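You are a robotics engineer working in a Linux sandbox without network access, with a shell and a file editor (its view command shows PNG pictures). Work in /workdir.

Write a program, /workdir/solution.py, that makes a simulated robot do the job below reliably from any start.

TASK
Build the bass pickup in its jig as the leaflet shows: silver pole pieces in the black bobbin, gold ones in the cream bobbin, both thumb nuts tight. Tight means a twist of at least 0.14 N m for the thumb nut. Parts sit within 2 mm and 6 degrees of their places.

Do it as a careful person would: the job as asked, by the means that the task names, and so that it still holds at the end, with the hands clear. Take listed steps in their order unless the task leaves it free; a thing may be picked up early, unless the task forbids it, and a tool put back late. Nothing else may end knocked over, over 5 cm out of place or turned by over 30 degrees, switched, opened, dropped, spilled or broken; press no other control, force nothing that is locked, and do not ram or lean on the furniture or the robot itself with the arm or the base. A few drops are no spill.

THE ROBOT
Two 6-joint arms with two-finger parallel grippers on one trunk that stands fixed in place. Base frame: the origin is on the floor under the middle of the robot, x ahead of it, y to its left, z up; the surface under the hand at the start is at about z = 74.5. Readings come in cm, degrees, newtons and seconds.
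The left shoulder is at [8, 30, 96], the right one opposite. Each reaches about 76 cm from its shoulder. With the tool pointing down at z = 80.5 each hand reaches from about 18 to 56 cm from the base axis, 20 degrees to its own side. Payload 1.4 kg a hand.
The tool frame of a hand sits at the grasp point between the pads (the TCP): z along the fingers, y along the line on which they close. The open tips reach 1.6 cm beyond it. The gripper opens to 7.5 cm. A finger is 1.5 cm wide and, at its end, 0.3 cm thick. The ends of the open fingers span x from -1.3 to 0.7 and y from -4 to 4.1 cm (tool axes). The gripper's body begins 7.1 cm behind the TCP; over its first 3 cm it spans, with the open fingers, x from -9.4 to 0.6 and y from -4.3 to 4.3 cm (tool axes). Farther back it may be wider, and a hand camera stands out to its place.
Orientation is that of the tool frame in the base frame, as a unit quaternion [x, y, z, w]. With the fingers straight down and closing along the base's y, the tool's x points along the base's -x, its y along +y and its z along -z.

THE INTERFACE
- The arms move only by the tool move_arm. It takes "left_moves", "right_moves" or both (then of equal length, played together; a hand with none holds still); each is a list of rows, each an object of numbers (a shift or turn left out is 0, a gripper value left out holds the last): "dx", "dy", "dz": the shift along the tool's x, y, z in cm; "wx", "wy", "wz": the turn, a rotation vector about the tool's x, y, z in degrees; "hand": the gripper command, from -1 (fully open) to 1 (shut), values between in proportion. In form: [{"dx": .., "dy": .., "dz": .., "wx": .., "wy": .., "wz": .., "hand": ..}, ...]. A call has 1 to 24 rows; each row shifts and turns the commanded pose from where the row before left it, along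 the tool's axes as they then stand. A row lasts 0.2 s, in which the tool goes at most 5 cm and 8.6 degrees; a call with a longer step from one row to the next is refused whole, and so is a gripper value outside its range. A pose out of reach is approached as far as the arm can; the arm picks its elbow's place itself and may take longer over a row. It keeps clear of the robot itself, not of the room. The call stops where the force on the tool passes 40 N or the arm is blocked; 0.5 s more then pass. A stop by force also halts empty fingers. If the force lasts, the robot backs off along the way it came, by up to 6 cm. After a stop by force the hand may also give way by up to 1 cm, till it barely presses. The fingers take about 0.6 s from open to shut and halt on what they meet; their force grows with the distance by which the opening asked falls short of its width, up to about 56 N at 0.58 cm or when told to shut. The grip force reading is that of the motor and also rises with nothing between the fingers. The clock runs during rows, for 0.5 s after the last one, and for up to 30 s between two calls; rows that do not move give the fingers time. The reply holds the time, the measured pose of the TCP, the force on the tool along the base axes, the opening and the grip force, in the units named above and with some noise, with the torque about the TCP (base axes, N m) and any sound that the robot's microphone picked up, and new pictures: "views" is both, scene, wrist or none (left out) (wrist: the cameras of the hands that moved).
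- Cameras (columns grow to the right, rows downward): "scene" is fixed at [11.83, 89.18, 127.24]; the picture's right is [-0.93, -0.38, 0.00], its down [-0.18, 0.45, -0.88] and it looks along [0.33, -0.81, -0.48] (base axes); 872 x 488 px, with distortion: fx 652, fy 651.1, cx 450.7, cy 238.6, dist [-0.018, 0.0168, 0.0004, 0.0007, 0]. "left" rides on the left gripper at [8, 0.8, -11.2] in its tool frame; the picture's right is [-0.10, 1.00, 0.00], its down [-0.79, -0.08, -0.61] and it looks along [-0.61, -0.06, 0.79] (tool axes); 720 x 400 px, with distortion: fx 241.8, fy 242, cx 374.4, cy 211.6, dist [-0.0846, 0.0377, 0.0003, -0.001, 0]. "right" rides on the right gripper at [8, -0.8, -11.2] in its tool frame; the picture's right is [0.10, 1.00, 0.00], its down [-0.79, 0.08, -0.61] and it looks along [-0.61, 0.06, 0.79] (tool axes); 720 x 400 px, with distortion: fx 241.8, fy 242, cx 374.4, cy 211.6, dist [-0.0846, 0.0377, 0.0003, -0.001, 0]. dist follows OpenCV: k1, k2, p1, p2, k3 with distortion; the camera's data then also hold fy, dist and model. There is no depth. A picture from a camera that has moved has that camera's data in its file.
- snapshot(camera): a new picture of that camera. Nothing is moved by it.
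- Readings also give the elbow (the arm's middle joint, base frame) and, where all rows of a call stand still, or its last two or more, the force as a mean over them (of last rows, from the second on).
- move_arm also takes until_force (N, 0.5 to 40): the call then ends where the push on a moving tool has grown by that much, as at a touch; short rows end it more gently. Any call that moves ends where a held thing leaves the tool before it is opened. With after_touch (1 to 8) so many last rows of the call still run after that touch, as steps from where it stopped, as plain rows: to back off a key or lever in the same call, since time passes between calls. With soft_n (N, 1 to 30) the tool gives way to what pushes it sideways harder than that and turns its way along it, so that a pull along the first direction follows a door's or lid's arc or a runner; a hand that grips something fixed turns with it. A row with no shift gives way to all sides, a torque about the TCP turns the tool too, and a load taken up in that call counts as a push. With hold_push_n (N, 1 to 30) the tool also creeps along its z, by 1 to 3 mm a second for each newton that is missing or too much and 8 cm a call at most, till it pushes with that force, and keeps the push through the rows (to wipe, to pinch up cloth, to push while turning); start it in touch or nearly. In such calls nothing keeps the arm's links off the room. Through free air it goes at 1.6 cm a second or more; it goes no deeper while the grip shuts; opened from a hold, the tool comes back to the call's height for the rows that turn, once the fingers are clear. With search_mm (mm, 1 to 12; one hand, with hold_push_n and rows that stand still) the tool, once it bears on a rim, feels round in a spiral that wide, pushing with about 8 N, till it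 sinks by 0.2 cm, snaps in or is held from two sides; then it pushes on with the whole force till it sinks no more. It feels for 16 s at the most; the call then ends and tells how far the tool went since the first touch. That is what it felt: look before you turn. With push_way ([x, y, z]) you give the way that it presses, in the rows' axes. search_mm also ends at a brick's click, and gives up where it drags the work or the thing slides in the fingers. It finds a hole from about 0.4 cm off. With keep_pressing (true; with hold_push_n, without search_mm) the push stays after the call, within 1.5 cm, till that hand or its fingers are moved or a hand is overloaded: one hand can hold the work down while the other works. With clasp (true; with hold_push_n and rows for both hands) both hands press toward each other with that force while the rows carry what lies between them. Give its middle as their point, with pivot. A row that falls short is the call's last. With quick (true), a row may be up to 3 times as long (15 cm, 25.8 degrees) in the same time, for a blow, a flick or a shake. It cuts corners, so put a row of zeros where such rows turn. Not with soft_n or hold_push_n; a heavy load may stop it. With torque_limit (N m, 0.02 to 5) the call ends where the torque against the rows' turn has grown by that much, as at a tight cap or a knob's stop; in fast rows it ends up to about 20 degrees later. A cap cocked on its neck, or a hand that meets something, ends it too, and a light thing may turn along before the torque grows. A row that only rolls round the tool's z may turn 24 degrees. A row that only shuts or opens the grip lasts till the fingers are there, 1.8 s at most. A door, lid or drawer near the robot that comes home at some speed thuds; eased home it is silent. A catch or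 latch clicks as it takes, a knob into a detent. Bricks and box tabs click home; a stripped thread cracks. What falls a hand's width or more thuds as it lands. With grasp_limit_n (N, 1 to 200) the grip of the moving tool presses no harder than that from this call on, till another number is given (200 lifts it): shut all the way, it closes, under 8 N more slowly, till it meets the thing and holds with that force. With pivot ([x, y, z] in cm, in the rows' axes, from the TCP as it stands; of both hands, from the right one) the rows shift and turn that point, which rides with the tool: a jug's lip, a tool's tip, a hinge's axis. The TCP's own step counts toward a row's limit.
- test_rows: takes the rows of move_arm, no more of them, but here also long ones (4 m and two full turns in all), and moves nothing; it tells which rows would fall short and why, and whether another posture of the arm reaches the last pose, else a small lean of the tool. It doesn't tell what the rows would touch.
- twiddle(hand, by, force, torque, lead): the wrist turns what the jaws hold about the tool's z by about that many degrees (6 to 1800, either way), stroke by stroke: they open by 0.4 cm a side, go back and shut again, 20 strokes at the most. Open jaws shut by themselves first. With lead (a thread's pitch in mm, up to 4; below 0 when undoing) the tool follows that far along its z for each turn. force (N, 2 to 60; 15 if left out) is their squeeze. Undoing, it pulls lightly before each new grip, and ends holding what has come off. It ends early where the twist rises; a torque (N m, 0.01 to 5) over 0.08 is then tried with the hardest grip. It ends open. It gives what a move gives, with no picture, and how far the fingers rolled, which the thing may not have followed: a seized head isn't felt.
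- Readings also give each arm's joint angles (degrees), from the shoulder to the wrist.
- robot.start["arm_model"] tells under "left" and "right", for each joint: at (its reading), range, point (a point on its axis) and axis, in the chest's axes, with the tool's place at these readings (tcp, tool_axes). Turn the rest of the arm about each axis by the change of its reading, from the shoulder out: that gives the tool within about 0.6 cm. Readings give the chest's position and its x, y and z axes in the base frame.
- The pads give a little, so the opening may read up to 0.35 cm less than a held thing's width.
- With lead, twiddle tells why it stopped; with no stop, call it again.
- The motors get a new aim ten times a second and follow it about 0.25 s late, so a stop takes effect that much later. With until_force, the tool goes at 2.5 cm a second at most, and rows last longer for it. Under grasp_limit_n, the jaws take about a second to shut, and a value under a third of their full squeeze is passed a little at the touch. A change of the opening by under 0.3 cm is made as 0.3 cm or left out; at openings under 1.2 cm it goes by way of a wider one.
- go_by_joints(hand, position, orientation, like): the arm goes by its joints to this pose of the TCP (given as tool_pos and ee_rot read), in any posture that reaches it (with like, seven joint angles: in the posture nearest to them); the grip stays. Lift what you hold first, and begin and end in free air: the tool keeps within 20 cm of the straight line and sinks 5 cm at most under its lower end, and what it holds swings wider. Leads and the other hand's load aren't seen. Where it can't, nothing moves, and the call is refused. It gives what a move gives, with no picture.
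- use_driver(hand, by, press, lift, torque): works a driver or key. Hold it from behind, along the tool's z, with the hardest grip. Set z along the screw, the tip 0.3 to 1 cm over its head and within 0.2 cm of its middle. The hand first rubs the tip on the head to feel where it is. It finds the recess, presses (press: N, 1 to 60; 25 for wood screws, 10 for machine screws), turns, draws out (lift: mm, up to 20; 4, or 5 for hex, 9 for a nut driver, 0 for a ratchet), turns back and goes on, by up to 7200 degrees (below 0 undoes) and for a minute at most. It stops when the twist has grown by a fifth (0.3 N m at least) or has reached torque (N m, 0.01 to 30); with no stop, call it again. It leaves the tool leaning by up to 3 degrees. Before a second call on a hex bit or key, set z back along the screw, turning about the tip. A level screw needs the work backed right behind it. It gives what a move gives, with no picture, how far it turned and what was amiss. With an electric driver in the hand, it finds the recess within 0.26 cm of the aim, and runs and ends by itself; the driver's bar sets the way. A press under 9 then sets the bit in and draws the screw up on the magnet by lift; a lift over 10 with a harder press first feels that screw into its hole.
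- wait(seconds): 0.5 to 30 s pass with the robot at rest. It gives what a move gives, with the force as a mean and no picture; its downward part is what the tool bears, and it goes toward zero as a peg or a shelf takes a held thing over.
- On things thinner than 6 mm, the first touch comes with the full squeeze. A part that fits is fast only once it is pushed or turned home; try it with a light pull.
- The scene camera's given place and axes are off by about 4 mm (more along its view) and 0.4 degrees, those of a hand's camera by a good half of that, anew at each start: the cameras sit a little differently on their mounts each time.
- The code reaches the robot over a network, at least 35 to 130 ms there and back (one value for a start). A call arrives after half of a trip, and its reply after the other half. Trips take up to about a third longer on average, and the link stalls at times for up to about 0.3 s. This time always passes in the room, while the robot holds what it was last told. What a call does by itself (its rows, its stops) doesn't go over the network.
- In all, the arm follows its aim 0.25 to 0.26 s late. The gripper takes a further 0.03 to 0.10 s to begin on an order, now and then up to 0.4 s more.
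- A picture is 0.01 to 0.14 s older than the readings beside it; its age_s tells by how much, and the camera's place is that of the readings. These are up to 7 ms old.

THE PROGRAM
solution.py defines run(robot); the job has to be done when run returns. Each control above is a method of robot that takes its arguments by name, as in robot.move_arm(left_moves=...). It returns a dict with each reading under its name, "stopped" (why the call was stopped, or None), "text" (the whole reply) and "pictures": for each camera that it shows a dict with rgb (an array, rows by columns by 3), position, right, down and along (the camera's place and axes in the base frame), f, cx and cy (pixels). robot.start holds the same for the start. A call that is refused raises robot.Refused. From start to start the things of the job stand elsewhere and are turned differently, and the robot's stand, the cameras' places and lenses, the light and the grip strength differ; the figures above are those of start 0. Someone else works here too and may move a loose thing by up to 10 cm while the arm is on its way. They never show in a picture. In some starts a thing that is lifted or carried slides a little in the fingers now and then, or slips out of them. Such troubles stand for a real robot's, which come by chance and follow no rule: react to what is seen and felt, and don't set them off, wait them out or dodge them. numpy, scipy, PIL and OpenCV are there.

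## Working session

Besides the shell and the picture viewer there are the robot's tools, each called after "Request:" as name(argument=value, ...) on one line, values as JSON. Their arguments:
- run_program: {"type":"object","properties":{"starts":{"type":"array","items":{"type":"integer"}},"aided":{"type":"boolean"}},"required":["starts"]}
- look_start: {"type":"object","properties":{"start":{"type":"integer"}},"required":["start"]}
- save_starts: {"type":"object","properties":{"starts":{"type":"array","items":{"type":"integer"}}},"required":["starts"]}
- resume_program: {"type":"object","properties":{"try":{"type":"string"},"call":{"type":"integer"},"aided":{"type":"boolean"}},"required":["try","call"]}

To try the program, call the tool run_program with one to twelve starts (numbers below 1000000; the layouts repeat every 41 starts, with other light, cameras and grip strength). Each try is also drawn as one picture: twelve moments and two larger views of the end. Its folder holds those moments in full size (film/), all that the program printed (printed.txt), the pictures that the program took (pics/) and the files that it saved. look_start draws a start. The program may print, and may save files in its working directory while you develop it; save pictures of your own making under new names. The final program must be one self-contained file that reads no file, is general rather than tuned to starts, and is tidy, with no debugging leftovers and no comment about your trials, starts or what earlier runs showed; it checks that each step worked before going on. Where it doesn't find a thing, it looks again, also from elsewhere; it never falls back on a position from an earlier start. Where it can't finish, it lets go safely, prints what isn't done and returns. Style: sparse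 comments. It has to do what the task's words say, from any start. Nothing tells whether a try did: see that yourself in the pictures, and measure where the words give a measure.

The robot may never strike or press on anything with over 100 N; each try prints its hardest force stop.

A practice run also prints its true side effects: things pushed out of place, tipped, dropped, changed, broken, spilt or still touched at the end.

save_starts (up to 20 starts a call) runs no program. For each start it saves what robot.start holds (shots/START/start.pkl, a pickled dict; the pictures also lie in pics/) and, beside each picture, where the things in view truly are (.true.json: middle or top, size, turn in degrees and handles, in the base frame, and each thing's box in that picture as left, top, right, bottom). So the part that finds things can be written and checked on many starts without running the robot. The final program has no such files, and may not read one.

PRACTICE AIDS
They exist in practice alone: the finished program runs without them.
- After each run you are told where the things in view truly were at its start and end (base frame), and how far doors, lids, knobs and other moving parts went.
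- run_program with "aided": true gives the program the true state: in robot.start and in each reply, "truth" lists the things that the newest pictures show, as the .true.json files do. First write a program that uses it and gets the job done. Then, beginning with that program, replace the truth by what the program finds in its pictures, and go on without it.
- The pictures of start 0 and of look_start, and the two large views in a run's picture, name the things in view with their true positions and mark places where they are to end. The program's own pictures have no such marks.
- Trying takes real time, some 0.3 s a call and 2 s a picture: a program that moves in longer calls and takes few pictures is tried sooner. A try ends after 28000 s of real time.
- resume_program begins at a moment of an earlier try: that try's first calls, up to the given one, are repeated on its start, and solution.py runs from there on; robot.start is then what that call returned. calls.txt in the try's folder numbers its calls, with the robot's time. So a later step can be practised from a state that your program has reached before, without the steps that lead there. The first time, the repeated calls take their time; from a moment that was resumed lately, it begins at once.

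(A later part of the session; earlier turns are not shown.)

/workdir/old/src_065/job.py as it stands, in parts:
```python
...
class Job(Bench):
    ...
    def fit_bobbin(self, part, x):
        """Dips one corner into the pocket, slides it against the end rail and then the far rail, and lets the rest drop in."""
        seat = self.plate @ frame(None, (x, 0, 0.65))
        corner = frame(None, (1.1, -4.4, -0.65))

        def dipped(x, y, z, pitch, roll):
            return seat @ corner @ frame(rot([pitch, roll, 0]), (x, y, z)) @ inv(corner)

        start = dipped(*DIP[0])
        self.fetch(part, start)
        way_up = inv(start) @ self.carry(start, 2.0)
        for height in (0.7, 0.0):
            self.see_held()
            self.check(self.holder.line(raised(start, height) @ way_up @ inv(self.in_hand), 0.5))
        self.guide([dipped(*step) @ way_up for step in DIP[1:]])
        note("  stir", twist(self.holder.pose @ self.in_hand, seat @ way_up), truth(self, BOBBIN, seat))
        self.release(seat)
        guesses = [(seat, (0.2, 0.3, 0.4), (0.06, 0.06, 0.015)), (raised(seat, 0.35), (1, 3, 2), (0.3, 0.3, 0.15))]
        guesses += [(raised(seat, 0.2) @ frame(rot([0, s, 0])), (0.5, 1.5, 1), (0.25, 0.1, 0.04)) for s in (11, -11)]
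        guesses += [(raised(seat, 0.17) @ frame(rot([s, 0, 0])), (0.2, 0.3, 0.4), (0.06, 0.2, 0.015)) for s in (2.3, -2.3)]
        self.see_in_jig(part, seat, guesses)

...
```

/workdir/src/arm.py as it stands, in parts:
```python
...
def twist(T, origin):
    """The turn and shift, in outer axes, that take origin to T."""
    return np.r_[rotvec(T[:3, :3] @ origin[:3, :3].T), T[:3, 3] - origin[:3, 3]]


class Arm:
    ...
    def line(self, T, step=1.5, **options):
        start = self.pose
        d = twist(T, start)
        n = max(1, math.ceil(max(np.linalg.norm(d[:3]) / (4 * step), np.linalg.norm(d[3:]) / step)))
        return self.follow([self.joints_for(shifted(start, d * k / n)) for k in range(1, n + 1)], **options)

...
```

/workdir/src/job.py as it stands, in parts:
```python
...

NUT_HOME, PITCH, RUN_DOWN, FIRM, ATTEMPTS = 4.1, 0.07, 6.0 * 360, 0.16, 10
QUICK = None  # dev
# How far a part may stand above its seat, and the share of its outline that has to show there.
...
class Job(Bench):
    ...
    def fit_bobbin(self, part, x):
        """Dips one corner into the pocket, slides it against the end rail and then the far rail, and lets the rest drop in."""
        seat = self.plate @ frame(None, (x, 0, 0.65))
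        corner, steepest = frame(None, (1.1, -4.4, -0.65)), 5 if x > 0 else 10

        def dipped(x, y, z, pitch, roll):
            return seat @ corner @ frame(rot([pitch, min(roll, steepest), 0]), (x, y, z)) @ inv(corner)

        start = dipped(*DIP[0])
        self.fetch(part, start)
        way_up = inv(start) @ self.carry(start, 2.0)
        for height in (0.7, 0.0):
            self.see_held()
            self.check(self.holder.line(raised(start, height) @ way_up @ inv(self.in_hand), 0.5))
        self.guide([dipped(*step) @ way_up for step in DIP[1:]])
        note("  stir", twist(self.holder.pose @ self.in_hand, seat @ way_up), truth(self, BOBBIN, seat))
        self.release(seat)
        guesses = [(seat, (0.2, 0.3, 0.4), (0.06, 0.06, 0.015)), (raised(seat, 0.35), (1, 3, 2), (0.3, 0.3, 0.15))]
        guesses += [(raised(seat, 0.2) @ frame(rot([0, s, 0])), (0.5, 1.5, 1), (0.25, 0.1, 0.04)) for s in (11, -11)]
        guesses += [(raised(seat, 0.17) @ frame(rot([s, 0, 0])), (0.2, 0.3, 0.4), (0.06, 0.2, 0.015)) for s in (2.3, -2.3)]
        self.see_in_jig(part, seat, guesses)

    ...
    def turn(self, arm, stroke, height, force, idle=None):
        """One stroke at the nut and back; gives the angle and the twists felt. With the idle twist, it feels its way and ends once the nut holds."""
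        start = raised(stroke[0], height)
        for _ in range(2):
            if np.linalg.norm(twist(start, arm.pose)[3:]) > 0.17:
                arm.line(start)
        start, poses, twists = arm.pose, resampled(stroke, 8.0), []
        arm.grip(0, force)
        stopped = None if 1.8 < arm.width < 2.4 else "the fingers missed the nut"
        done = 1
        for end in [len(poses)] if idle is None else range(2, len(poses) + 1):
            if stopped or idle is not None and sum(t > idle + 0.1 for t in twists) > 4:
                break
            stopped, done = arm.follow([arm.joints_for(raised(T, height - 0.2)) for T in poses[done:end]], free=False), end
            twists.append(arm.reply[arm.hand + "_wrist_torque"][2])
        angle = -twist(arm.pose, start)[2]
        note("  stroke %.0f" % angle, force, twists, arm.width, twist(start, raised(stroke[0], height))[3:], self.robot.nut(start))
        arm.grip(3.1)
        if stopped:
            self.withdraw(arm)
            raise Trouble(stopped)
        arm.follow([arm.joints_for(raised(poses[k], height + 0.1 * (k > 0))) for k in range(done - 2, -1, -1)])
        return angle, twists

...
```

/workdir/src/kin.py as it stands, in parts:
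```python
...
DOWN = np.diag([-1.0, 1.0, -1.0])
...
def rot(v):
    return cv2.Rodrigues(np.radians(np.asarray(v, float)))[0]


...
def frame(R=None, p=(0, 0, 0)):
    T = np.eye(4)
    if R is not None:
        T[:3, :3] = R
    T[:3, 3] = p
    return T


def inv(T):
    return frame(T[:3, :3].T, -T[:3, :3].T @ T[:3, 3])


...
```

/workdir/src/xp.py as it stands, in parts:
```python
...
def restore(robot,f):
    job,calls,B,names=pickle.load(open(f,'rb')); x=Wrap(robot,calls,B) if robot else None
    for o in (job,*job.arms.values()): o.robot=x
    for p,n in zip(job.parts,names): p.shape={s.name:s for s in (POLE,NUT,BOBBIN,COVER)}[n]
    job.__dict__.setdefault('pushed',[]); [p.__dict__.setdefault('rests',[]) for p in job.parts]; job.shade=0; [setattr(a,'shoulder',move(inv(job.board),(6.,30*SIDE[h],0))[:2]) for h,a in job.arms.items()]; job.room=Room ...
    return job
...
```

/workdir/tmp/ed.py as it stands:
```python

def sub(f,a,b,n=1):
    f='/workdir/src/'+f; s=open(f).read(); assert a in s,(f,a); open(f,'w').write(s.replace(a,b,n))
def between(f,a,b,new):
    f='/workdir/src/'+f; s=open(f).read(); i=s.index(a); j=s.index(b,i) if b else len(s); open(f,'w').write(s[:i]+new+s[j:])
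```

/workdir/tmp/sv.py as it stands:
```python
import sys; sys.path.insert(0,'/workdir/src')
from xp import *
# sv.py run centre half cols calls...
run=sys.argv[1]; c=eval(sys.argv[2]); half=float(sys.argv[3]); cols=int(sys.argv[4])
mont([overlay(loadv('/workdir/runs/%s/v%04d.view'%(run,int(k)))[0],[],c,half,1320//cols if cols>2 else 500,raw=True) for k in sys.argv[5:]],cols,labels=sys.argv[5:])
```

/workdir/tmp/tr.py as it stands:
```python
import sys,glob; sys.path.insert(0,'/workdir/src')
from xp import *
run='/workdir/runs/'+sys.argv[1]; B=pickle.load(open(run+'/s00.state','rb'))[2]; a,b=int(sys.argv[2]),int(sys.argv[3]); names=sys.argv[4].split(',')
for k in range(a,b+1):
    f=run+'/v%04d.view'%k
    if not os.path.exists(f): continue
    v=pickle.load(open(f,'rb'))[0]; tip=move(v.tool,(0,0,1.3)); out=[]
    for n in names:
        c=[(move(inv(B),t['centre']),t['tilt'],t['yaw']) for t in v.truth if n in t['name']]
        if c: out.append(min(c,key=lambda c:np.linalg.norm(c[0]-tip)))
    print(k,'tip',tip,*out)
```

```bash
cd /workdir; ./lg 071 "Trying|!!|Error|On the way|Refused" 150; cat src/build.py; cat lg st
```

```text
== 071_start230
Trying again: the bobbin is not down in its place
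Trying again: the fingers missed the nut
== 071_start233
Trying again: the bobbin is not down in its place
== 071_start235
== 071_start236
== 071_start237
Trying again: the pole sits badly in the hand
== 071_start238
Trying again: the bobbin was missed by the fingers
!! stopped stopped in row 20 (right hand): the held thing left the tool; the commanded pose is now the measured one 760
Trying again: stopped in row 20 (right hand): the held thing left the tool; the commanded pose is now the measured one
== 071_start239
== 071_start240
Trying again: the pole sits badly in the hand
Trying again: the pole sits badly in the hand
On the way out: the arm fell short
== 071_start250
Trying again: the bobbin cannot be reached
Trying again: the bobbin cannot be reached
Trying again: the bobbin cannot be reached
Trying again: the bobbin cannot be reached
Trying again: the cover is not where it was
== 071_start252
Trying again: the bobbin is not down in its place
!! stopped stopped in row 3 (right hand): the held thing left the tool; the commanded pose is now the measured one 1035
Trying again: stopped in row 3 (right hand): the held thing left the tool; the commanded pose is now the measured one
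== 071_start258
== 071_start260
import ast,re,sys
ORDER='kin cam edges board arm shapes room detect plan rig bench job'.split()
HEAD='''"""Builds the bass pickup in its jig: bobbins, pole pieces, cover and thumb nuts.

The hand cameras find themselves from the board's edges, which also teaches each arm where it truly is.
Parts are found and measured by fitting their outlines to the pictures. Lengths are in cm, angles in degrees.
"""
import math

import cv2
import numpy as np
from scipy.spatial import ConvexHull
from scipy.spatial.transform import Rotation

'''
out=''
for name in ORDER:
    src=open(f'/workdir/src/{name}.py').read(); lines=src.split('\n'); drop=set()
    for n in ast.walk(ast.parse(src)):
        if isinstance(n,(ast.Import,ast.ImportFrom)) or isinstance(n,ast.Expr) and isinstance(n.value,ast.Call) and getattr(n.value.func,'id','')=='note':
            drop|=set(range(n.lineno-1,n.end_lineno))
    text='\n'.join(l for k,l in enumerate(lines) if k not in drop and not l.endswith('# dev')).strip('\n')
    out+=('\n\n\n' if out else '')+text
out=HEAD+re.sub(r'\n{4,}','\n\n\n',out)+'\n'
tree=ast.parse(out); compile(out,'solution','exec')
for f in ast.walk(tree):
    if isinstance(f,ast.FunctionDef):
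        names=[n for n in ast.walk(f) if isinstance(n,ast.Name)]
        un={n.id for n in names if isinstance(n.ctx,ast.Store)}|{a.arg for a in f.args.args}
        un-={n.id for n in names if isinstance(n.ctx,ast.Load)}|{'_','self'}
        if un: print('unused in',f.name,un)
defs=[n.name for n in ast.walk(tree) if isinstance(n,(ast.FunctionDef,ast.ClassDef))]+[n.id for s in tree.body if isinstance(s,ast.Assign) for t in s.targets for n in ast.walk(t) if isinstance(n,ast.Name)]
defs+=[n.attr for n in ast.walk(tree) if isinstance(n,ast.Attribute) and isinstance(n.ctx,ast.Store)]
used={n.id for n in ast.walk(tree) if isinstance(n,ast.Name) and isinstance(n.ctx,ast.Load)}|{n.attr for n in ast.walk(tree) if isinstance(n,ast.Attribute) and isinstance(n.ctx,ast.Load)}
print('unused',set(defs)-used-{'run','__init__'}); print([w for w in ('note(','truth','DEBUG','open(') if w in out], len(out.split('\n')),'lines; longest',max(map(len,out.split('\n'))))
open(sys.argv[1] if len(sys.argv)>1 else '/workdir/tmp/built.py','w').write(out)
#!/bin/bash
# lg run[_startN] [pattern] [width]
for d in $(ls -d /workdir/runs/$1 /workdir/runs/$1_start* 2>/dev/null); do echo "== ${d##*/}"
if [ -n "$2" ]; then grep -v "    aim" $d/log.txt | grep -E "$2" | cut -c1-${3:-200}; else grep -v "    aim" $d/log.txt | cut -c1-200; fi; done
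#!/bin/bash
# st run_startN "step" regex [width]
grep -v "    aim" /workdir/runs/$1/log.txt | awk -v a=">>> $2" 'index($0,a){f=1} f&&/^<<</{exit} f' | grep -E "$3" | sed 's/  */ /g; s/\[ /[/g; s/ \]/]/g' | cut -c1-${4:-170}
```

```bash
cd /workdir; for s in 230 233 252; do echo == $s; ./pk 071_start$s "not down in" 14 | grep -E ">>>|route|carry|stir|in jig|held"; done; echo; for s in 235 236 237 238 239 240 250 258 260; do grep -m1 "stir" runs/071_start$s/log.txt; done
```

```text
== 230
carry cost [5.85]
 held [0.42 0.42 0.37] 267 TRUE[-0.03 -0.02 -0.03] t7 y-2 #130
 held [0.4 0.41 0.42] 230 TRUE[-0.04 0.03 -0.06] t6 y-2 #132
 stir [0.17 2.85 0.16 0.72 -0.39 1.73] TRUE[0.07 0.01 1.35] t6 y-1 #135
 in jig [0.05 -0.95 1.05 0.18 0.06 0.4] [0.16 0.55 0.41 0.23 0.16 0.17] TRUE[-0.02 -0.05 -0.05] t0 y1 #141
 in jig [0.12 -0.81 1.15 0.19 0.06 0.41] [0.17 0.53 0.37 0.21 0.23 0.17] TRUE[-0.02 -0.04 -0.06] t0 y1 #147
== 233
carry cost [0.63]
 held [0.59 0.59 0.6] 283 TRUE[0.05 0.02 0.02] t7 y1 #69
 held [0.49 0.5 0.5] 274 TRUE[0.01 -0.01 -0.07] t7 y0 #71
 stir [0.93 3.84 -0.33 0.16 0.25 0.46] TRUE[0.09 0.28 0.45] t7 y1 #74
 in jig [2.34 0.04 0.12 0.03 0.28 0.17] [0.27 0.72 0.53 0.58 0.72 0.49] TRUE[-0.01 0.07 0.08] t3 y0 #80
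 in jig [2.34 0.74 0.12 0.03 0.28 0.21] [0.27 0.75 0.58 0.67 0.74 0.51] TRUE[-0. 0.07 0.04] t3 y0 #86
== 252
carry cost [1.24]
 held [0.46 0.46 0.47] 305 TRUE[0.11 0.02 -0.01] t6 y-4 #112
 held [0.45 0.45 0.45] 240 TRUE[0.07 0.06 0.01] t7 y-3 #114
 stir [0.21 3.81 0.96 0.02 -0.06 0.26] TRUE[-0.02 -0.01 0.25] t8 y-1 #117
 in jig [-0.33 8.59 -0.86 0.09 -0.03 0.18] [0.18 0.59 0.58 0.23 0.19 0.21] TRUE[-0.01 0.02 -0.03] t11 y-1 #123
 in jig [-0.27 8.78 -0.87 0.08 -0.03 0.19] [0.2 0.58 0.57 0.2 0.19 0.22] TRUE[-0.01 0.02 -0.04] t11 y-1 #129

  stir [ 0.2   3.85 -0.25  0.06 -0.13  0.13] TRUE[ 0.11 -0.09  0.15] t8 y0 #79
  stir [ 0.02  4.12 -0.31 -0.03 -0.19  0.18] TRUE[ 0.12 -0.07  0.15] t6 y0 #99
  stir [ 0.09  4.22  0.23 -0.   -0.2   0.14] TRUE[ 0.   -0.11  0.15] t6 y0 #80
  stir [ 0.34  4.23  0.17 -0.15 -0.16  0.18] TRUE[ 0.09 -0.12  0.05] t4 y0 #173
  stir [ 0.16  3.99 -0.09  0.2   0.05  0.12] TRUE[0.09 0.01 0.15] t6 y0 #71
  stir [0.28 4.25 0.07 0.16 0.08 0.22] TRUE[0.09 0.01 0.25] t10 y0 #75
  stir [ 0.37  4.05 -0.27  0.08 -0.23  0.18] TRUE[ 0.12 -0.11  0.15] t6 y0 #294
  stir [ 0.37  4.    0.13  0.02 -0.16  0.16] TRUE[ 0.11 -0.09  0.15] t6 y0 #79
  stir [-0.32  4.2  -0.11 -0.07 -0.31  0.14] TRUE[ 0.11 -0.09  0.15] t5 y0 #100
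```

```bash
cd /workdir; ./st 071_start250 "cream bobbin" "^rough|^push|Trying|^route|closed" 140; grep -B8 -m1 "cannot be reached" runs/071_start250/log.txt | grep -E "off|short" | cut -c1-140;  ./pk 071_start230 "fingers missed" 6; tail -5 runs/071_start240/log.txt
```

```text
route bobbin [15.38 9.65 -0.24] left cost inf direct inf start inf to [0.81 0.52 3.97] [0.09 -0.05 0.99] G [41. 41. -83.] [0. 0.95 3.81]
rough bobbin [15.38 9.65 -0.24] left 14.0 [0.64 90.3 20. 76.67 -51.37 85.41] 2.2 [0. 0.95 3.81]
push bobbin [15.38 9.65 -0.24] yaw -0 left [15.38 29.65 -0.31] -0 [-0.28 0.78 -0.56] [14.39 10.2] [-0.03 20.] 1.0
route bobbin [15.75 23.03 -0.23] left cost inf direct inf start inf to [0.81 0.52 3.97] [0.09 -0.05 0.99] G [41. 41. -83.] [0. 0.95 3.81]
rough bobbin [15.75 23.03 -0.23] left 9.8 [1.95 82.39 29.53 20.24 1.14 12.02] 1.4 [-0.74 4.07 1.61]
Trying again: the bobbin cannot be reached
route bobbin [15.82 23.04 -0.22] left cost inf direct inf start inf to [0.8 0.52 3.97] [0.09 -0.05 0.99] G [41. 41. -83.] [0. 0.95 3.81]
rough bobbin [15.82 23.04 -0.22] left 14.0 [-14.55 90.92 20. 87. 46.38 -55.46] 2.2 [0. 0.95 3.81]
push bobbin [15.82 23.04 -0.22] yaw 11 left [14.42 30.92 -0.32] 10 [-0.28 0.78 -0.56] [14.73 23.41] [-1.42 7.88] 1.0
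route bobbin [15.17 30. -0.21] left cost inf direct inf start inf to [0.8 0.52 3.97] [0.09 -0.05 0.99] G [41. 41. -83.] [0. 0.95 3.81]
rough bobbin [15.17 30. -0.21] left 9.8 [9.03 84.78 24.31 23.61 -4.32 7.44] 1.4 [-0.74 4.07 1.61]
Trying again: the bobbin cannot be reached
route bobbin [15.05 29.96 -0.22] left cost inf direct inf start inf to [0.79 0.53 3.97] [0.09 -0.05 0.99] G [41. 41. -83.] [0. 0.95 3.81]
rough bobbin [15.05 29.96 -0.22] left 9.3 [8.85 82.47 29.27 21.11 -3.26 8.93] 1.4 [-0.74 4.07 1.61]
push bobbin [15.05 29.96 -0.22] yaw 13 left [13.73 33.73 -0.28] 16 [-0.45 0.78 -0.44] [13.97 30.18] [-1.4 3.75] 1.0
route bobbin [14.1 32.95 -0.22] left cost 9.6 direct 9.6 start 8.7 to [0.79 0.53 3.97] [0.09 -0.05 0.99] G [0. -51. 0.] [-0.75 0. 1.76]
Trying again: the bobbin cannot be reached
route bobbin [14.67 33. -0.21] left cost inf direct inf start inf to [0.8 0.51 3.97] [0.09 -0.05 0.99] G [41. 41. -83.] [0. 0.95 3.81]
rough bobbin [14.67 33. -0.21] left 9.0 [11.51 83.38 26.86 23.08 -3.88 7.99] 1.4 [-0.74 4.07 1.61]
Trying again: the bobbin cannot be reached
route bobbin [14.66 32.99 -0.21] left cost inf direct inf start inf to [0.8 0.51 3.97] [0.09 -0.05 0.99] G [41. 41. -83.] [0. 0.95 3.81]
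rough bobbin [14.66 32.99 -0.21] left 8.8 [11.42 82.16 29.48 21.41 -3.42 8.39] 1.4 [-0.74 4.07 1.61]
 closed 0.95 1.4
route bobbin [-21.9 41.59 -0.26] left cost 2.5 direct 2.5 start 1.4 to [0.8 0.51 3.97] [0.09 -0.05 0.99] G [0. -47. 0.] [-0.7 0. 1.82]
 closed 4.59 4.7
  off [-0.07 -0.44  0.43  0.37 -0.12  0.27] [ 3.3  85.18 22.01 25.23 -3.3   8.5 ]
  off [ 0.05 -1.07 -1.11  0.65 -0.07  0.71] [ 3.08 86.33 20.51 26.39 -3.    9.1 ]
  off [-0.24 -0.44  1.52  0.58 -0.03  1.09] [ 3.32 86.03 22.31 24.49 -4.09  8.4 ]
  off [ 0.1  -0.97 -0.54  0.69 -0.1   0.41] [ 3.09 85.73 20.9  26.77 -2.9   9.8 ]
  short [-0.04  1.83 -2.71  2.32 -0.02  0.  ] [ 3.86 81.   22.71 29.22 -3.41  9.3 ]
 stroke 60 33 [0.07] 2.05 [-0.07 -0.05 0.09] (array([0. , -6.2, 4.2]), -110.0)
 stroke 60 33 [0.11] 2.05 [0.08 0.06 0.14] (array([0. , -6.2, 4.2]), -169.0)
 refit nut share 0.53 [-0.05 -0.05 -0. 0.05 0.01 -0.01] [277] TRUE[0.01 -0.01 -0.02] t0 y-79 #1010
 stroke 59 33 [0.13] 2.05 [0.06 -0.02 0.03] (array([0.1, -6.2, 4.2]), 132.0)
 short [-0.16 -0.07 0.76 0.26 0.1 0.03] [17.21 57.58 65.77 7.98 24.6 19.7]
 stroke -0 33 [] 0.0 [0.55 0.07 0.76] (array([0.1, -6.2, 4.2]), 132.0)
Trying again: the fingers missed the nut
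  in jig [ 0.04  0.01  0.   -0.02  0.03 -0.1 ] [0.5] TRUE[0.1 0.1 0.1] t0 y-62 #1081
<<< thumb nut 2 True call 1081 t 1548 cpu 113 03:05
DONE
  short [ 1.94 -2.58  1.13  1.93 -1.46 -4.99] [-42.87  -0.67 103.8   73.97   1.02   6.4 ]
On the way out: the arm fell short
```

```bash
cd /workdir; grep -B12 -m1 "  stir" runs/071_start230/log.txt | cut -c1-170; sed -n 126,137p runs/071_start230/calls.txt; python tmp/tr.py 071_start230 128 141 bobbin; grep -c short runs/071_start*/log.txt; grep -n "def play" -A26 old/src_065/arm.py | tail -12; grep -n "def follow" -A18 old/src_065/arm.py | tail -10
```

```text
  refit bobbin share 0.51 [ 0.07 -0.05  0.58 -0.03  0.02  0.  ] [160] TRUE[ 0.06 -0.04 -0.01] t0 y30 #120
  off [ 0.5  -0.39  0.78  0.06  0.35 -1.99] [ 51.    37.58 110.84 -19.78 -15.61 -17.  ]
  refit bobbin share 0.40 [-0.08 -0.22  1.28  0.    0.02  0.  ] [81] TRUE[ 0.06 -0.06 -0.01] t0 y30 #122
  off [ 0.26 -0.35  1.3   0.06  0.11  0.06] [ 51.11  41.06 111.04 -23.88 -14.9  -16.5 ]
  refit bobbin share 0.39 [-0.   -0.13 -0.23  0.02 -0.05 -0.01] [72] TRUE[ 0.04 -0.01  0.  ] t0 y30 #124
  off [ 0.11 -0.23 -0.46  0.11 -0.11 -0.01] [ 50.78  42.47 111.4  -26.2  -13.71 -15.4 ]
  closed 4.6 4.7
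  refit bobbin share 0.39 [ 0.07 -0.13  1.98 -0.04  0.17 -0.01] [75] TRUE[-0.02  0.02  0.11] t0 y31 #127
  in hand [0.82 0.   1.71] [-0.77 -0.   -0.63]
carry cost [5.85]
  held bobbin shares [0.42 0.42 0.37] [-0.1   0.47  0.27  0.04 -0.02  0.02] 267 TRUE[-0.03 -0.02 -0.03] t7 y-2 #130
  held bobbin shares [0.4  0.41 0.42] [-0.   -0.1   0.29 -0.    0.01  0.  ] 230 TRUE[-0.04  0.03 -0.06] t6 y-2 #132
  stir [ 0.17  2.85  0.16  0.72 -0.39  1.73] TRUE[0.07 0.01 1.35] t6 y-1 #135
126 212.4 s move_arm
127 212.5 s snapshot
128 213.8 s move_arm
129 217.4 s move_arm
130 217.4 s snapshot
131 218.7 s move_arm
132 218.8 s snapshot
133 219.6 s move_arm
134 225.1 s move_arm
135 228.1 s move_arm
136 229.4 s move_arm
137 231.0 s move_arm
130 tip [0.14 0.89 5.83] (array([-0.2,  0.9,  4.9]), 7, -92.0)
132 tip [0.93 0.53 5.27] (array([0.6, 0.6, 4.3]), 6, -92.0)
139 tip [-1.31 -0.02  9.06] (array([1.4, 0. , 3.3]), 0, -89.0)
141 tip [0.81 0.61 9.71] (array([1.4, 0. , 3.3]), 0, -89.0)
runs/071_start230/log.txt:11
runs/071_start233/log.txt:3
runs/071_start235/log.txt:1
runs/071_start236/log.txt:1
runs/071_start237/log.txt:5
runs/071_start238/log.txt:14
runs/071_start239/log.txt:0
runs/071_start240/log.txt:6
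runs/071_start250/log.txt:21
runs/071_start252/log.txt:9
runs/071_start258/log.txt:0
runs/071_start260/log.txt:4
160-                rows[-1]["hand"] = float(np.clip(1 - 2 * openings[number] / FULL_OPENING, -1, 1))
161-        for k in range(0, len(rows), 24):
162-            self.take(self.robot.move_arm(**{self.hand + "_moves": rows[k:k + 24]}, **options))
163-            if self.reply["stopped"]:
164-                stopped = self.reply["stopped"]
165-                self.sync()
166-                return stopped
167-        self.command = last
168-        if max(joints(self.hand, T)[1] for T in commands) > LONGEST - 0.2:
169-            self.sync()
170-        return None
171-
194-        if free and not stopped and np.linalg.norm(twist(forward(self.hand, last), self.read)[3:]) > 0.6:
195-            note("  short", last - self.q, self.q)
196-            self.sync()
197-            return "the arm fell short" if np.abs(last - self.q).max() > 4 else None
198-        if free and not stopped and last[2] > 50:
199-            short = np.clip(last - self.q, -0.5, 0.5) * (np.abs(lead) > 0.99) * (np.abs(self.q - start) > 1.0)
200-            self.lag, self.sag = np.clip(self.lag + 0.1 * short * lead, 0.1, 2.0), self.sag + 0.08 * short
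201-        return stopped
202-
203-    def joints_for(self, T):
```

```bash
cd /workdir; ./go 'print(robot.start["text"][:900])'
```

```text
(no output)
```

Request:
resume_program(try="071_start230", call=134)

```text
start 230: the program ran to its end; ended at 225 s after 0 calls; force stops 0; side effects: bp coil cream is still touched; picture: runs/072_start230/film.png
truly, at the start (base frame, cm): wound bobbin middle [51.5, 35.0, 75.1], turned 38.0 degrees; pole piece middle [53.1, 20.7, 76.5], turned 93.0 degrees; pole piece middle [49.8, -7.1, 75.0], turned -87.0 degrees; pole piece middle [50.1, 20.8, 75.6], turned -61.0 degrees; pole piece middle [43.9, 24.8, 75.6], turned -94.0 degrees; wound bobbin middle [72.7, 9.8, 76.0], turned 47.0 degrees; pole piece middle [52.2, -31.8, 75.6], turned 51.0 degrees; pole piece middle [50.1, -20.7, 75.6], turned 165.0 degrees; pole piece middle [49.8, -10.9, 75.0], turned -88.0 degrees; pole piece middle [51.7, 6.4, 76.5], turned -154.0 degrees; bass pickup cover middle [70.4, -16.2, 76.4], turned 93.0 degrees; thumb nut middle [64.4, -22.8, 76.5], turned 98.0 degrees; thumb nut middle [64.0, -27.4, 76.5], turned -128.0 degrees
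truly, at the end (base frame, cm): wound bobbin middle [51.5, 35.0, 75.1], turned 38.0 degrees; pole piece middle [53.1, 20.7, 76.5], turned 93.0 degrees; pole piece middle [49.8, -7.1, 75.0], turned -87.0 degrees; pole piece middle [50.1, 20.8, 75.6], turned -61.0 degrees; pole piece middle [43.9, 24.8, 75.6], turned -94.0 degrees; wound bobbin middle [65.7, -0.1, 78.6], turned -91.0 degrees; pole piece middle [52.2, -31.8, 75.6], turned 51.0 degrees; pole piece middle [50.1, -20.7, 75.6], turned 165.0 degrees; pole piece middle [49.8, -10.9, 75.0], turned -88.0 degrees; pole piece middle [51.7, 6.4, 76.5], turned -154.0 degrees; bass pickup cover middle [70.4, -16.2, 76.4], turned 93.0 degrees; thumb nut middle [64.2, -22.8, 76.5], turned 179.0 degrees; thumb nut middle [63.9, -27.3, 76.5], turned 150.0 degrees; pickup baseplate middle [64.5, -0.1, 78.2], turned -90.0 degrees; pickup kit board middle [64.5, 0.0, 76.1], turned -90.0 degrees; pickup leaflet middle [91.8, 5.6, 87.8], turned -95.0 degrees
truly, parts that move: piano eighth octave c key slides from 0 (shut) to 10 (open) mm: -0 at the start, -0 to -0 on the way, -0 at the end
time_s: 225.1
left_tool_pos: [23.73, 44.12, 99.12]
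left_ee_rot: [-0.345, 0.938, -0.003, 0.008]
left_ft_force: [2.8, 1.2, 1.2]
left_wrist_torque: [0.09, 0.01, 0.01]
left_grip_width: 7.5
left_grip_force: 0.0
left_joint angles: [-39.2, -1.0, 0.0, 103.0, 77.3, 89.4, 1.2]
left_elbow: [7.19, 31.0, 122.42]
right_tool_pos: [66.26, -0.1, 82.26]
right_ee_rot: [0.037, 0.908, 0.023, 0.416]
right_ft_force: [-6.2, -3.4, 2.0]
right_wrist_torque: [0.12, -0.05, 0.13]
right_grip_width: 4.6
right_grip_force: 24.4
right_joint angles: [30.2, 79.2, 0.0, 23.1, 32.3, 111.8, 25.6]
right_elbow: [30.21, -16.0, 100.91]
right joints allow a turn about the tool's z of: [90.0, 0.0]
chest position: [-0.02, -0.0, 96.0]
chest axes: [[1.0, 0.0, 0.0001], [0.0, 1.0, 0.0], [-0.0001, 0.0, 1.0]]
```

```bash
cd /workdir; grep -n "RAILS" -B1 -A4 src/shapes.py src/detect.py | head -40; for r in runs/05[5-9]_* runs/06[0-9]_* runs/07[01]_*; do [ -f $r/log.txt ] && awk -v r=${r:5:3} '/^>>> /{s=$2} /  stir/{print r,s,"stir"} /bobbin is not down/{print r,s,"fail"}' $r/log.txt; done | awk '{k=($1=="071"?"new":"old"); c[k" "$2" "$3]++} END{for(k in c)print k,c[k]}' | sort
```

```text
src/shapes.py-113-STUD_POST = Shape("stud", [Prism(0.2, 0.2, 0.2, -0.65, 0.65, 0.08)])
src/shapes.py:114:RAILS_AT = Shape("rails", [Prism(2.5, 4.6, 0.05, -0.1, 0.38)]), frame(None, (0, 0, PLATE))
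src/shapes.py-115-
src/shapes.py-116-
src/shapes.py-117-def hull_planes(points):
src/shapes.py-118-    return np.unique(ConvexHull(points).equations.round(4), axis=0)
new black stir 12
new cream fail 3
new cream stir 15
old -1 stir 11
old 1 fail 11
old 1 stir 110
old black fail 2
old black stir 38
old cream fail 7
old cream stir 56
```

```bash
cd /workdir; for r in runs/05[5-9]_* runs/06[0-9]_* runs/07[01]_*; do [ -f $r/log.txt ] && awk -v r=${r:5} '/^>>> /{s=$2} /  stir/{t=$0} /in jig/{u=$0} /bobbin is not down/{sub(/.*TRUE\[[^]]*\]/,"",u); print r,s,t,"|",u}' $r/log.txt; done | sed 's/  */ /g' | cut -c1-140; python tmp/sv.py 071_start252 "(0.5,0,2.8)" 7 3 112 114 121 123 127 129
```

```text
056_start0 1 stir (0, 0, -0.25) [-0.23 -0.47 0.14 0.18 -0.09 0.43] TRUE[-0.09 0.01 0.25] t12 y0 #117 | t12 y0 #123
056_start0 1 stir (0, 0, -0.25) [-0.23 -0.4 -0.18 0.1 -0.07 0.41] TRUE[0.01 0.01 0.15] t11 y0 #147 | t11 y0 #153
056_start0 1 stir (0, 0, -0.25) [-0.13 -0.35 0.05 0.2 -0.05 0.59] TRUE[-0.09 0.01 0.15] t11 y0 #177 | t11 y0 #183
056_start1 1 stir (0, 0, -0.25) [ 0.22 -0.36 -0.04 0.06 0.03 0.3 ] TRUE[-0.05 0.01 0.25] t12 y0 #107 | t12 y0 #113
056_start1 1 stir (0, 0, -0.25) [-0. -0.15 0.05 0.07 0.06 0.31] TRUE[0.02 0.08 0.15] t3 y0 #137 | t3 y0 #143
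056_start1 1 stir (0, 0, -0.25) [-0.01 -0.04 -0.21 -0.09 -0.13 0.15] TRUE[ 0.02 -0.06 0.15] t11 y0 #167 | t11 y0 #173
056_start2 1 stir (0, 0, -0.25) [-0.47 -0.65 0.22 0.17 -0.04 0.45] TRUE[-0.18 0.01 0.25] t12 y0 #109 | t12 y0 #115
056_start2 1 stir (0, 0, -0.25) [-0.08 -0.32 0.06 -0.05 0.03 0.26] TRUE[-0.28 0.01 0.25] t13 y0 #141 | t13 y0 #147
056_start2 1 stir (0, 0, -0.25) [-0.41 -0.71 0.05 0.16 -0.16 0.53] TRUE[0.02 0.01 0.15] t11 y0 #203 | t11 y0 #209
056_start2 1 stir (0, 0, -0.25) [-0.12 -0.26 0.01 0.03 -0.11 0.38] TRUE[-0.18 0.01 0.25] t12 y0 #233 | t12 y0 #239
056_start2 1 stir (0, 0, -0.25) [-0.1 -0.14 -0.08 -0.14 -0.03 0.3 ] TRUE[-0.08 0.01 0.25] t11 y0 #265 | t11 y0 #271
060_start38 cream stir [ 0.65 4.41 -0.17 0.06 0.04 0.36] TRUE[-0. 0. 0.35] t7 y2 #158 | t3 y0 #164
061_start56 cream stir [ 0.49 4.22 -0.77 0.02 0.12 0.45] TRUE[0.01 0.09 0.45] t4 y2 #294 | t3 y0 #306
061_start59 cream stir [ 1.26 4.24 -0.49 0.13 0.26 0.41] TRUE[0.04 0.41 0.35] t6 y2 #128 | t3 y0 #140
061_start59 cream stir [ 0.6 4.04 -0.55 0.19 0.04 0.35] TRUE[0.13 0.03 0.45] t6 y1 #169 | t3 y0 #182
061_start59 cream stir [ 0.17 3.95 -0.33 0.28 -0.07 0.11] TRUE[0.1 0.03 0.15] t11 y1 #212 | t11 y1 #224
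061_start64 black stir [ 0.27 4.69 0.18 -0.16 -0.07 0.44] TRUE[-0.04 0.12 0.45] t5 y-3 #230 | t0 y-3 #242
062_start85 black stir [-0.12 4.25 -0.27 0.08 -0.04 0.05] TRUE[ 0.11 -0.05 0.05] t4 y0 #109 | t0 y0 #121
070_start189 cream stir [ 0.58 3.44 -0.49 0.23 0.26 0.3 ] TRUE[0.02 0.42 0.45] t5 y1 #319 | t3 y0 #331
070_start189 cream stir [ 0.33 5.27 -0.33 -0.26 0.02 0.2 ] TRUE[-0.2 0.12 0.45] t7 y4 #360 | t11 y0 #372
071_start230 cream stir [ 0.17 2.85 0.16 0.72 -0.39 1.73] TRUE[0.07 0.01 1.35] t6 y-1 #135 | t0 y1 #147
071_start233 cream stir [ 0.93 3.84 -0.33 0.16 0.25 0.46] TRUE[0.09 0.28 0.45] t7 y1 #74 | t3 y0 #86
071_start252 cream stir [ 0.21 3.81 0.96 0.02 -0.06 0.26] TRUE[-0.02 -0.01 0.25] t8 y-1 #117 | t11 y-1 #129
```

View /workdir/tmp/m.png

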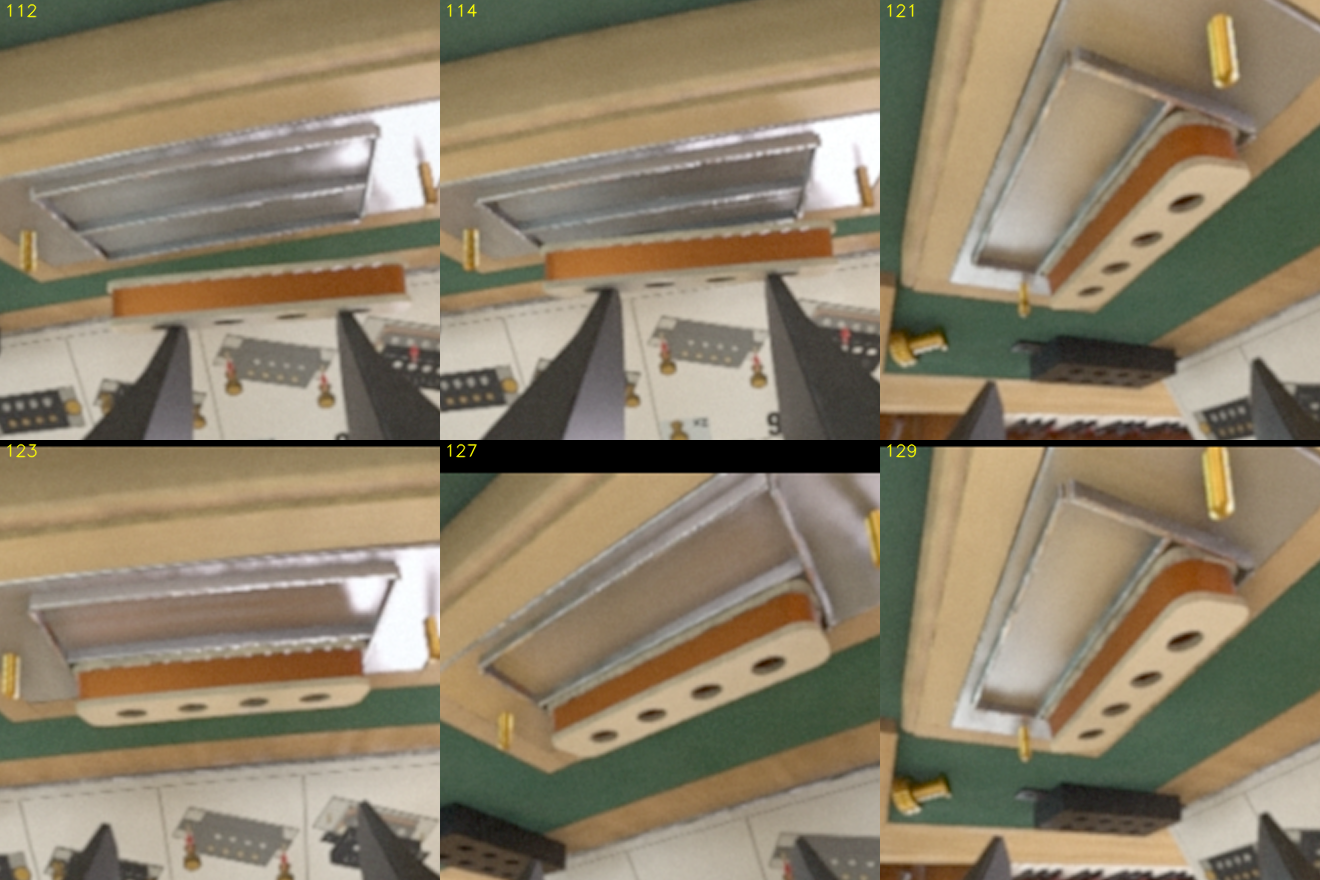

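```bash
cd /workdir/tmp; cat > e1.py <<'E'
from ed import *
f='job.py'
sub(f,'''        corner, steepest = frame(None, (1.1, -4.4, -0.65)), 5 if x > 0 else 10
''','''        corner = frame(None, (1.1, -4.4, -0.65))
        # The roll costs reach.
        steepest = 10 if min(np.linalg.norm(seat[:2, 3] - arm.shoulder) for arm in self.arms.values()) < 65.5 else 6
''')
sub(f,'''        for _ in range(2):
            if np.linalg.norm(twist(start, arm.pose)[3:]) > 0.17:
                arm.line(start)
''','''        for tolerance in (0.17, 0.17, 0.3, 0.3):
            if np.linalg.norm(twist(start, arm.pose)[3:]) > tolerance:
                arm.line(start)
''')
sub(f,"0.16, 10\n","0.16, 14\n")
E
python e1.py; cat > d.py <<'E'
import sys; sys.path.insert(0,'/workdir/src')
from xp import *
for f in ('070_start189/s01','069_start193/s00','069_start197/s00','071_start239/s00'):
    j=restore(None,'/workdir/runs/%s.state'%f)
    print([min(np.linalg.norm(np.array([x,0])-a.shoulder) for a in j.arms.values()) for x in (ROW,-ROW)])
E
python d.py; cd ..; ./pk 071_start237 "sits badly" 12 | grep -E "route|closed|in hand|carry";  ./pk 071_start240 "sits badly" 12 | grep -E "route|closed|in hand|carry"
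```

```text
[np.float64(67.12254854777956), np.float64(64.99338618512316)]
[np.float64(64.98445826523), np.float64(62.79540037100866)]
[np.float64(62.11474968381365), np.float64(60.03932355382269)]
[np.float64(45.00167824658761), np.float64(43.11998956402451)]
route pole [-11.41 -23.84 1.08] left cost 0.6 direct 0.6 start 0.4 to [1.25 2.81 3.89] [0. 0. 1.] G [0. 25. 0.] [0.44 0. 1.55]
 closed 0.8 0.95
 in hand [0.1 -0.05 1.14] [0.42 -0. -0.91]
carry cost [inf]
route pole [-9.6 20.31 1.08] right cost 0.1 direct 0.1 start 0.0 to [1.23 0.94 3.9] [0. 0. 1.] G [0. 20. 0.] [0.36 0. 1.59]
 closed 0.83 0.95
 in hand [-0.04 0.02 1.18] [0.34 0. -0.94]
carry cost [inf]
```

```bash
cd /workdir; grep -B9 -m1 "sits badly" runs/071_start237/log.txt | cut -c1-150; grep -B9 -m2 "sits badly" runs/071_start240/log.txt | cut -c1-150
```

```text
  refit pole share 0.44 [-0.01  0.02 -0.01  0.    0.01  0.  ] [99] TRUE[0.01 0.02 0.02] t0 y-52 #240
  off [-0.39  0.03 -0.42 -0.52 -0.44 -3.69] [-66.06  58.9   60.39  51.99  22.61 -99.5 ]
  refit pole share 0.46 [ 0.    0.06 -0.01 -0.02  0.05 -0.  ] [93] TRUE[ 0.03 -0.02  0.02] t0 y-52 #242
  off [-0.43 -0.21 -0.23  0.   -0.18  0.08] [-66.73  62.38  62.38  46.79  22.3  -98.9 ]
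  paleness -0.49 -> -0.89
  closed 0.8 0.95
  refit pole share 0.43 [-0.01  0.    0.    0.01  0.05 -0.  ] [91] TRUE[-0.04 -0.08  0.02] t0 y-50 #244
  in hand [ 0.1  -0.05  1.14] [ 0.42 -0.   -0.91]
carry cost [inf]
Trying again: the pole sits badly in the hand
  refit pole share 0.42 [-0.02  0.02  0.    0.01 -0.    0.  ] [322] TRUE[-0.03  0.06  0.02] t0 y61 #212
  off [ 0.04 -0.16 -0.   -0.01  0.13 -3.57] [ 34.89  53.13  70.11  50.5  -19.3  101.4 ]
  refit pole share 0.45 [ 0.01  0.02  0.   -0.   -0.02  0.  ] [283] TRUE[-0.02  0.08  0.02] t0 y61 #214
  off [ 0.09 -0.15 -0.   -0.01 -0.05  0.1 ] [ 34.98  57.08  71.51  45.12 -19.31 101.3 ]
  paleness -0.43 -> -0.99
  closed 0.83 0.95
  refit pole share 0.58 [ 0.    0.02 -0.01  0.   -0.02  0.  ] [274] TRUE[-0.03 -0.01  0.02] t1 y61 #216
  in hand [-0.04  0.02  1.18] [ 0.34  0.   -0.94]
carry cost [inf]
Trying again: the pole sits badly in the hand
--
  refit pole share 0.59 [-0.02  0.05  0.   -0.01 -0.02  0.  ] [279] TRUE[0.03 0.04 0.01] t0 y-4 #356
  off [ 0.02  0.16 -0.14 -0.02  0.02 -3.6 ] [24.57 53.97 69.49 71.91 -9.62 29.3 ]
  refit pole share 0.38 [ 0.06 -0.02 -0.   -0.05 -0.   -0.  ] [246] TRUE[0.08 0.04 0.01] t0 y-4 #358
  off [ 0.39 -0.06 -0.22 -0.    0.13  0.01] [24.5  57.54 71.63 66.41 -9.49 29.2 ]
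  paleness 0.54 -> 0.61
  closed 0.83 0.95
  refit pole share 0.64 [ 0.01 -0.   -0.   -0.04 -0.01  0.  ] [225] TRUE[0.08 0.07 0.01] t0 y-3 #360
  in hand [-0.23  0.05  1.09] [ 0.35  0.   -0.94]
carry cost [inf]
Trying again: the pole sits badly in the hand
```

```bash
cd /workdir/tmp; cat > ih.py <<'E'
import re,glob,numpy as np,sys
sys.path.insert(0,'/workdir/src')
from kin import *
np.set_printoptions(precision=2,suppress=True)
num=lambda s:[np.array(x.split(),float) for x in re.findall(r'\[([^\]]*)\]',s)]
D=[]
for f in glob.glob('/workdir/runs/071*/log.txt'):
    G=None
    for l in open(f):
        if l.startswith('route pole'): n=num(l); G=frame(DOWN@rot(n[-2]),n[-1])
        if l.startswith('  off'): off=num(l)[0]
        if l.startswith('  in hand') and G is not None:
            n=num(l); d=(n[0]-inv(G)[:3,3])@inv(G)[:3,2]; ih=n
        if l.startswith('carry cost') and G is not None:
            D.append((d,off[5],num(l)[0][0],(G@[0,0,1.05,1])[2],int(f[-11:-8]))); G=None
D=np.array(D); print(len(D),D[:,:2].mean(0),D[:,:2].std(0)); print(D[np.argsort(-D[:,0])[:12]]); print(np.unique(D[:,3].round(1),return_counts=True))
E
python ih.py; python tr.py 071_start240 212 222 pole
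```

```text
111 [ 0.09 -0.03] [0.13 0.08]
[[  0.56   0.08    inf   0.6  237.  ]
 [  0.49   0.01    inf   0.6  240.  ]
 [  0.47   0.1     inf   0.6  240.  ]
 [  0.45   0.14   3.63   0.9  252.  ]
 [  0.34  -0.02   0.4   -0.1  250.  ]
 [  0.32  -0.08   0.05   0.9  236.  ]
 [  0.31  -0.     2.06   0.9  252.  ]
 [  0.29   0.05   1.92   0.6  233.  ]
 [  0.28  -0.12   1.9    0.6  237.  ]
 [  0.27  -0.03   1.69   0.9  250.  ]
 [  0.25   0.1    3.04   1.2  230.  ]
 [  0.25  -0.02   1.8    0.6  235.  ]]
(array([-0.1,  0.3,  0.6,  0.9,  1.2]), array([ 4,  1, 65, 26, 15]))
212 tip [-9.49 20.18  5.01] (array([-9.62, 20.36,  1.1 ]), 0, 106.0)
214 tip [-9.5  20.33  1.34] (array([-9.62, 20.36,  1.1 ]), 0, 106.0)
216 tip [-9.51 20.25  0.98] (array([-9.62, 20.22,  1.1 ]), 1, 106.0)
221 tip [-23.41  18.51   1.78] (array([-23.55,  18.6 ,   2.  ]), 0, 106.0)
```

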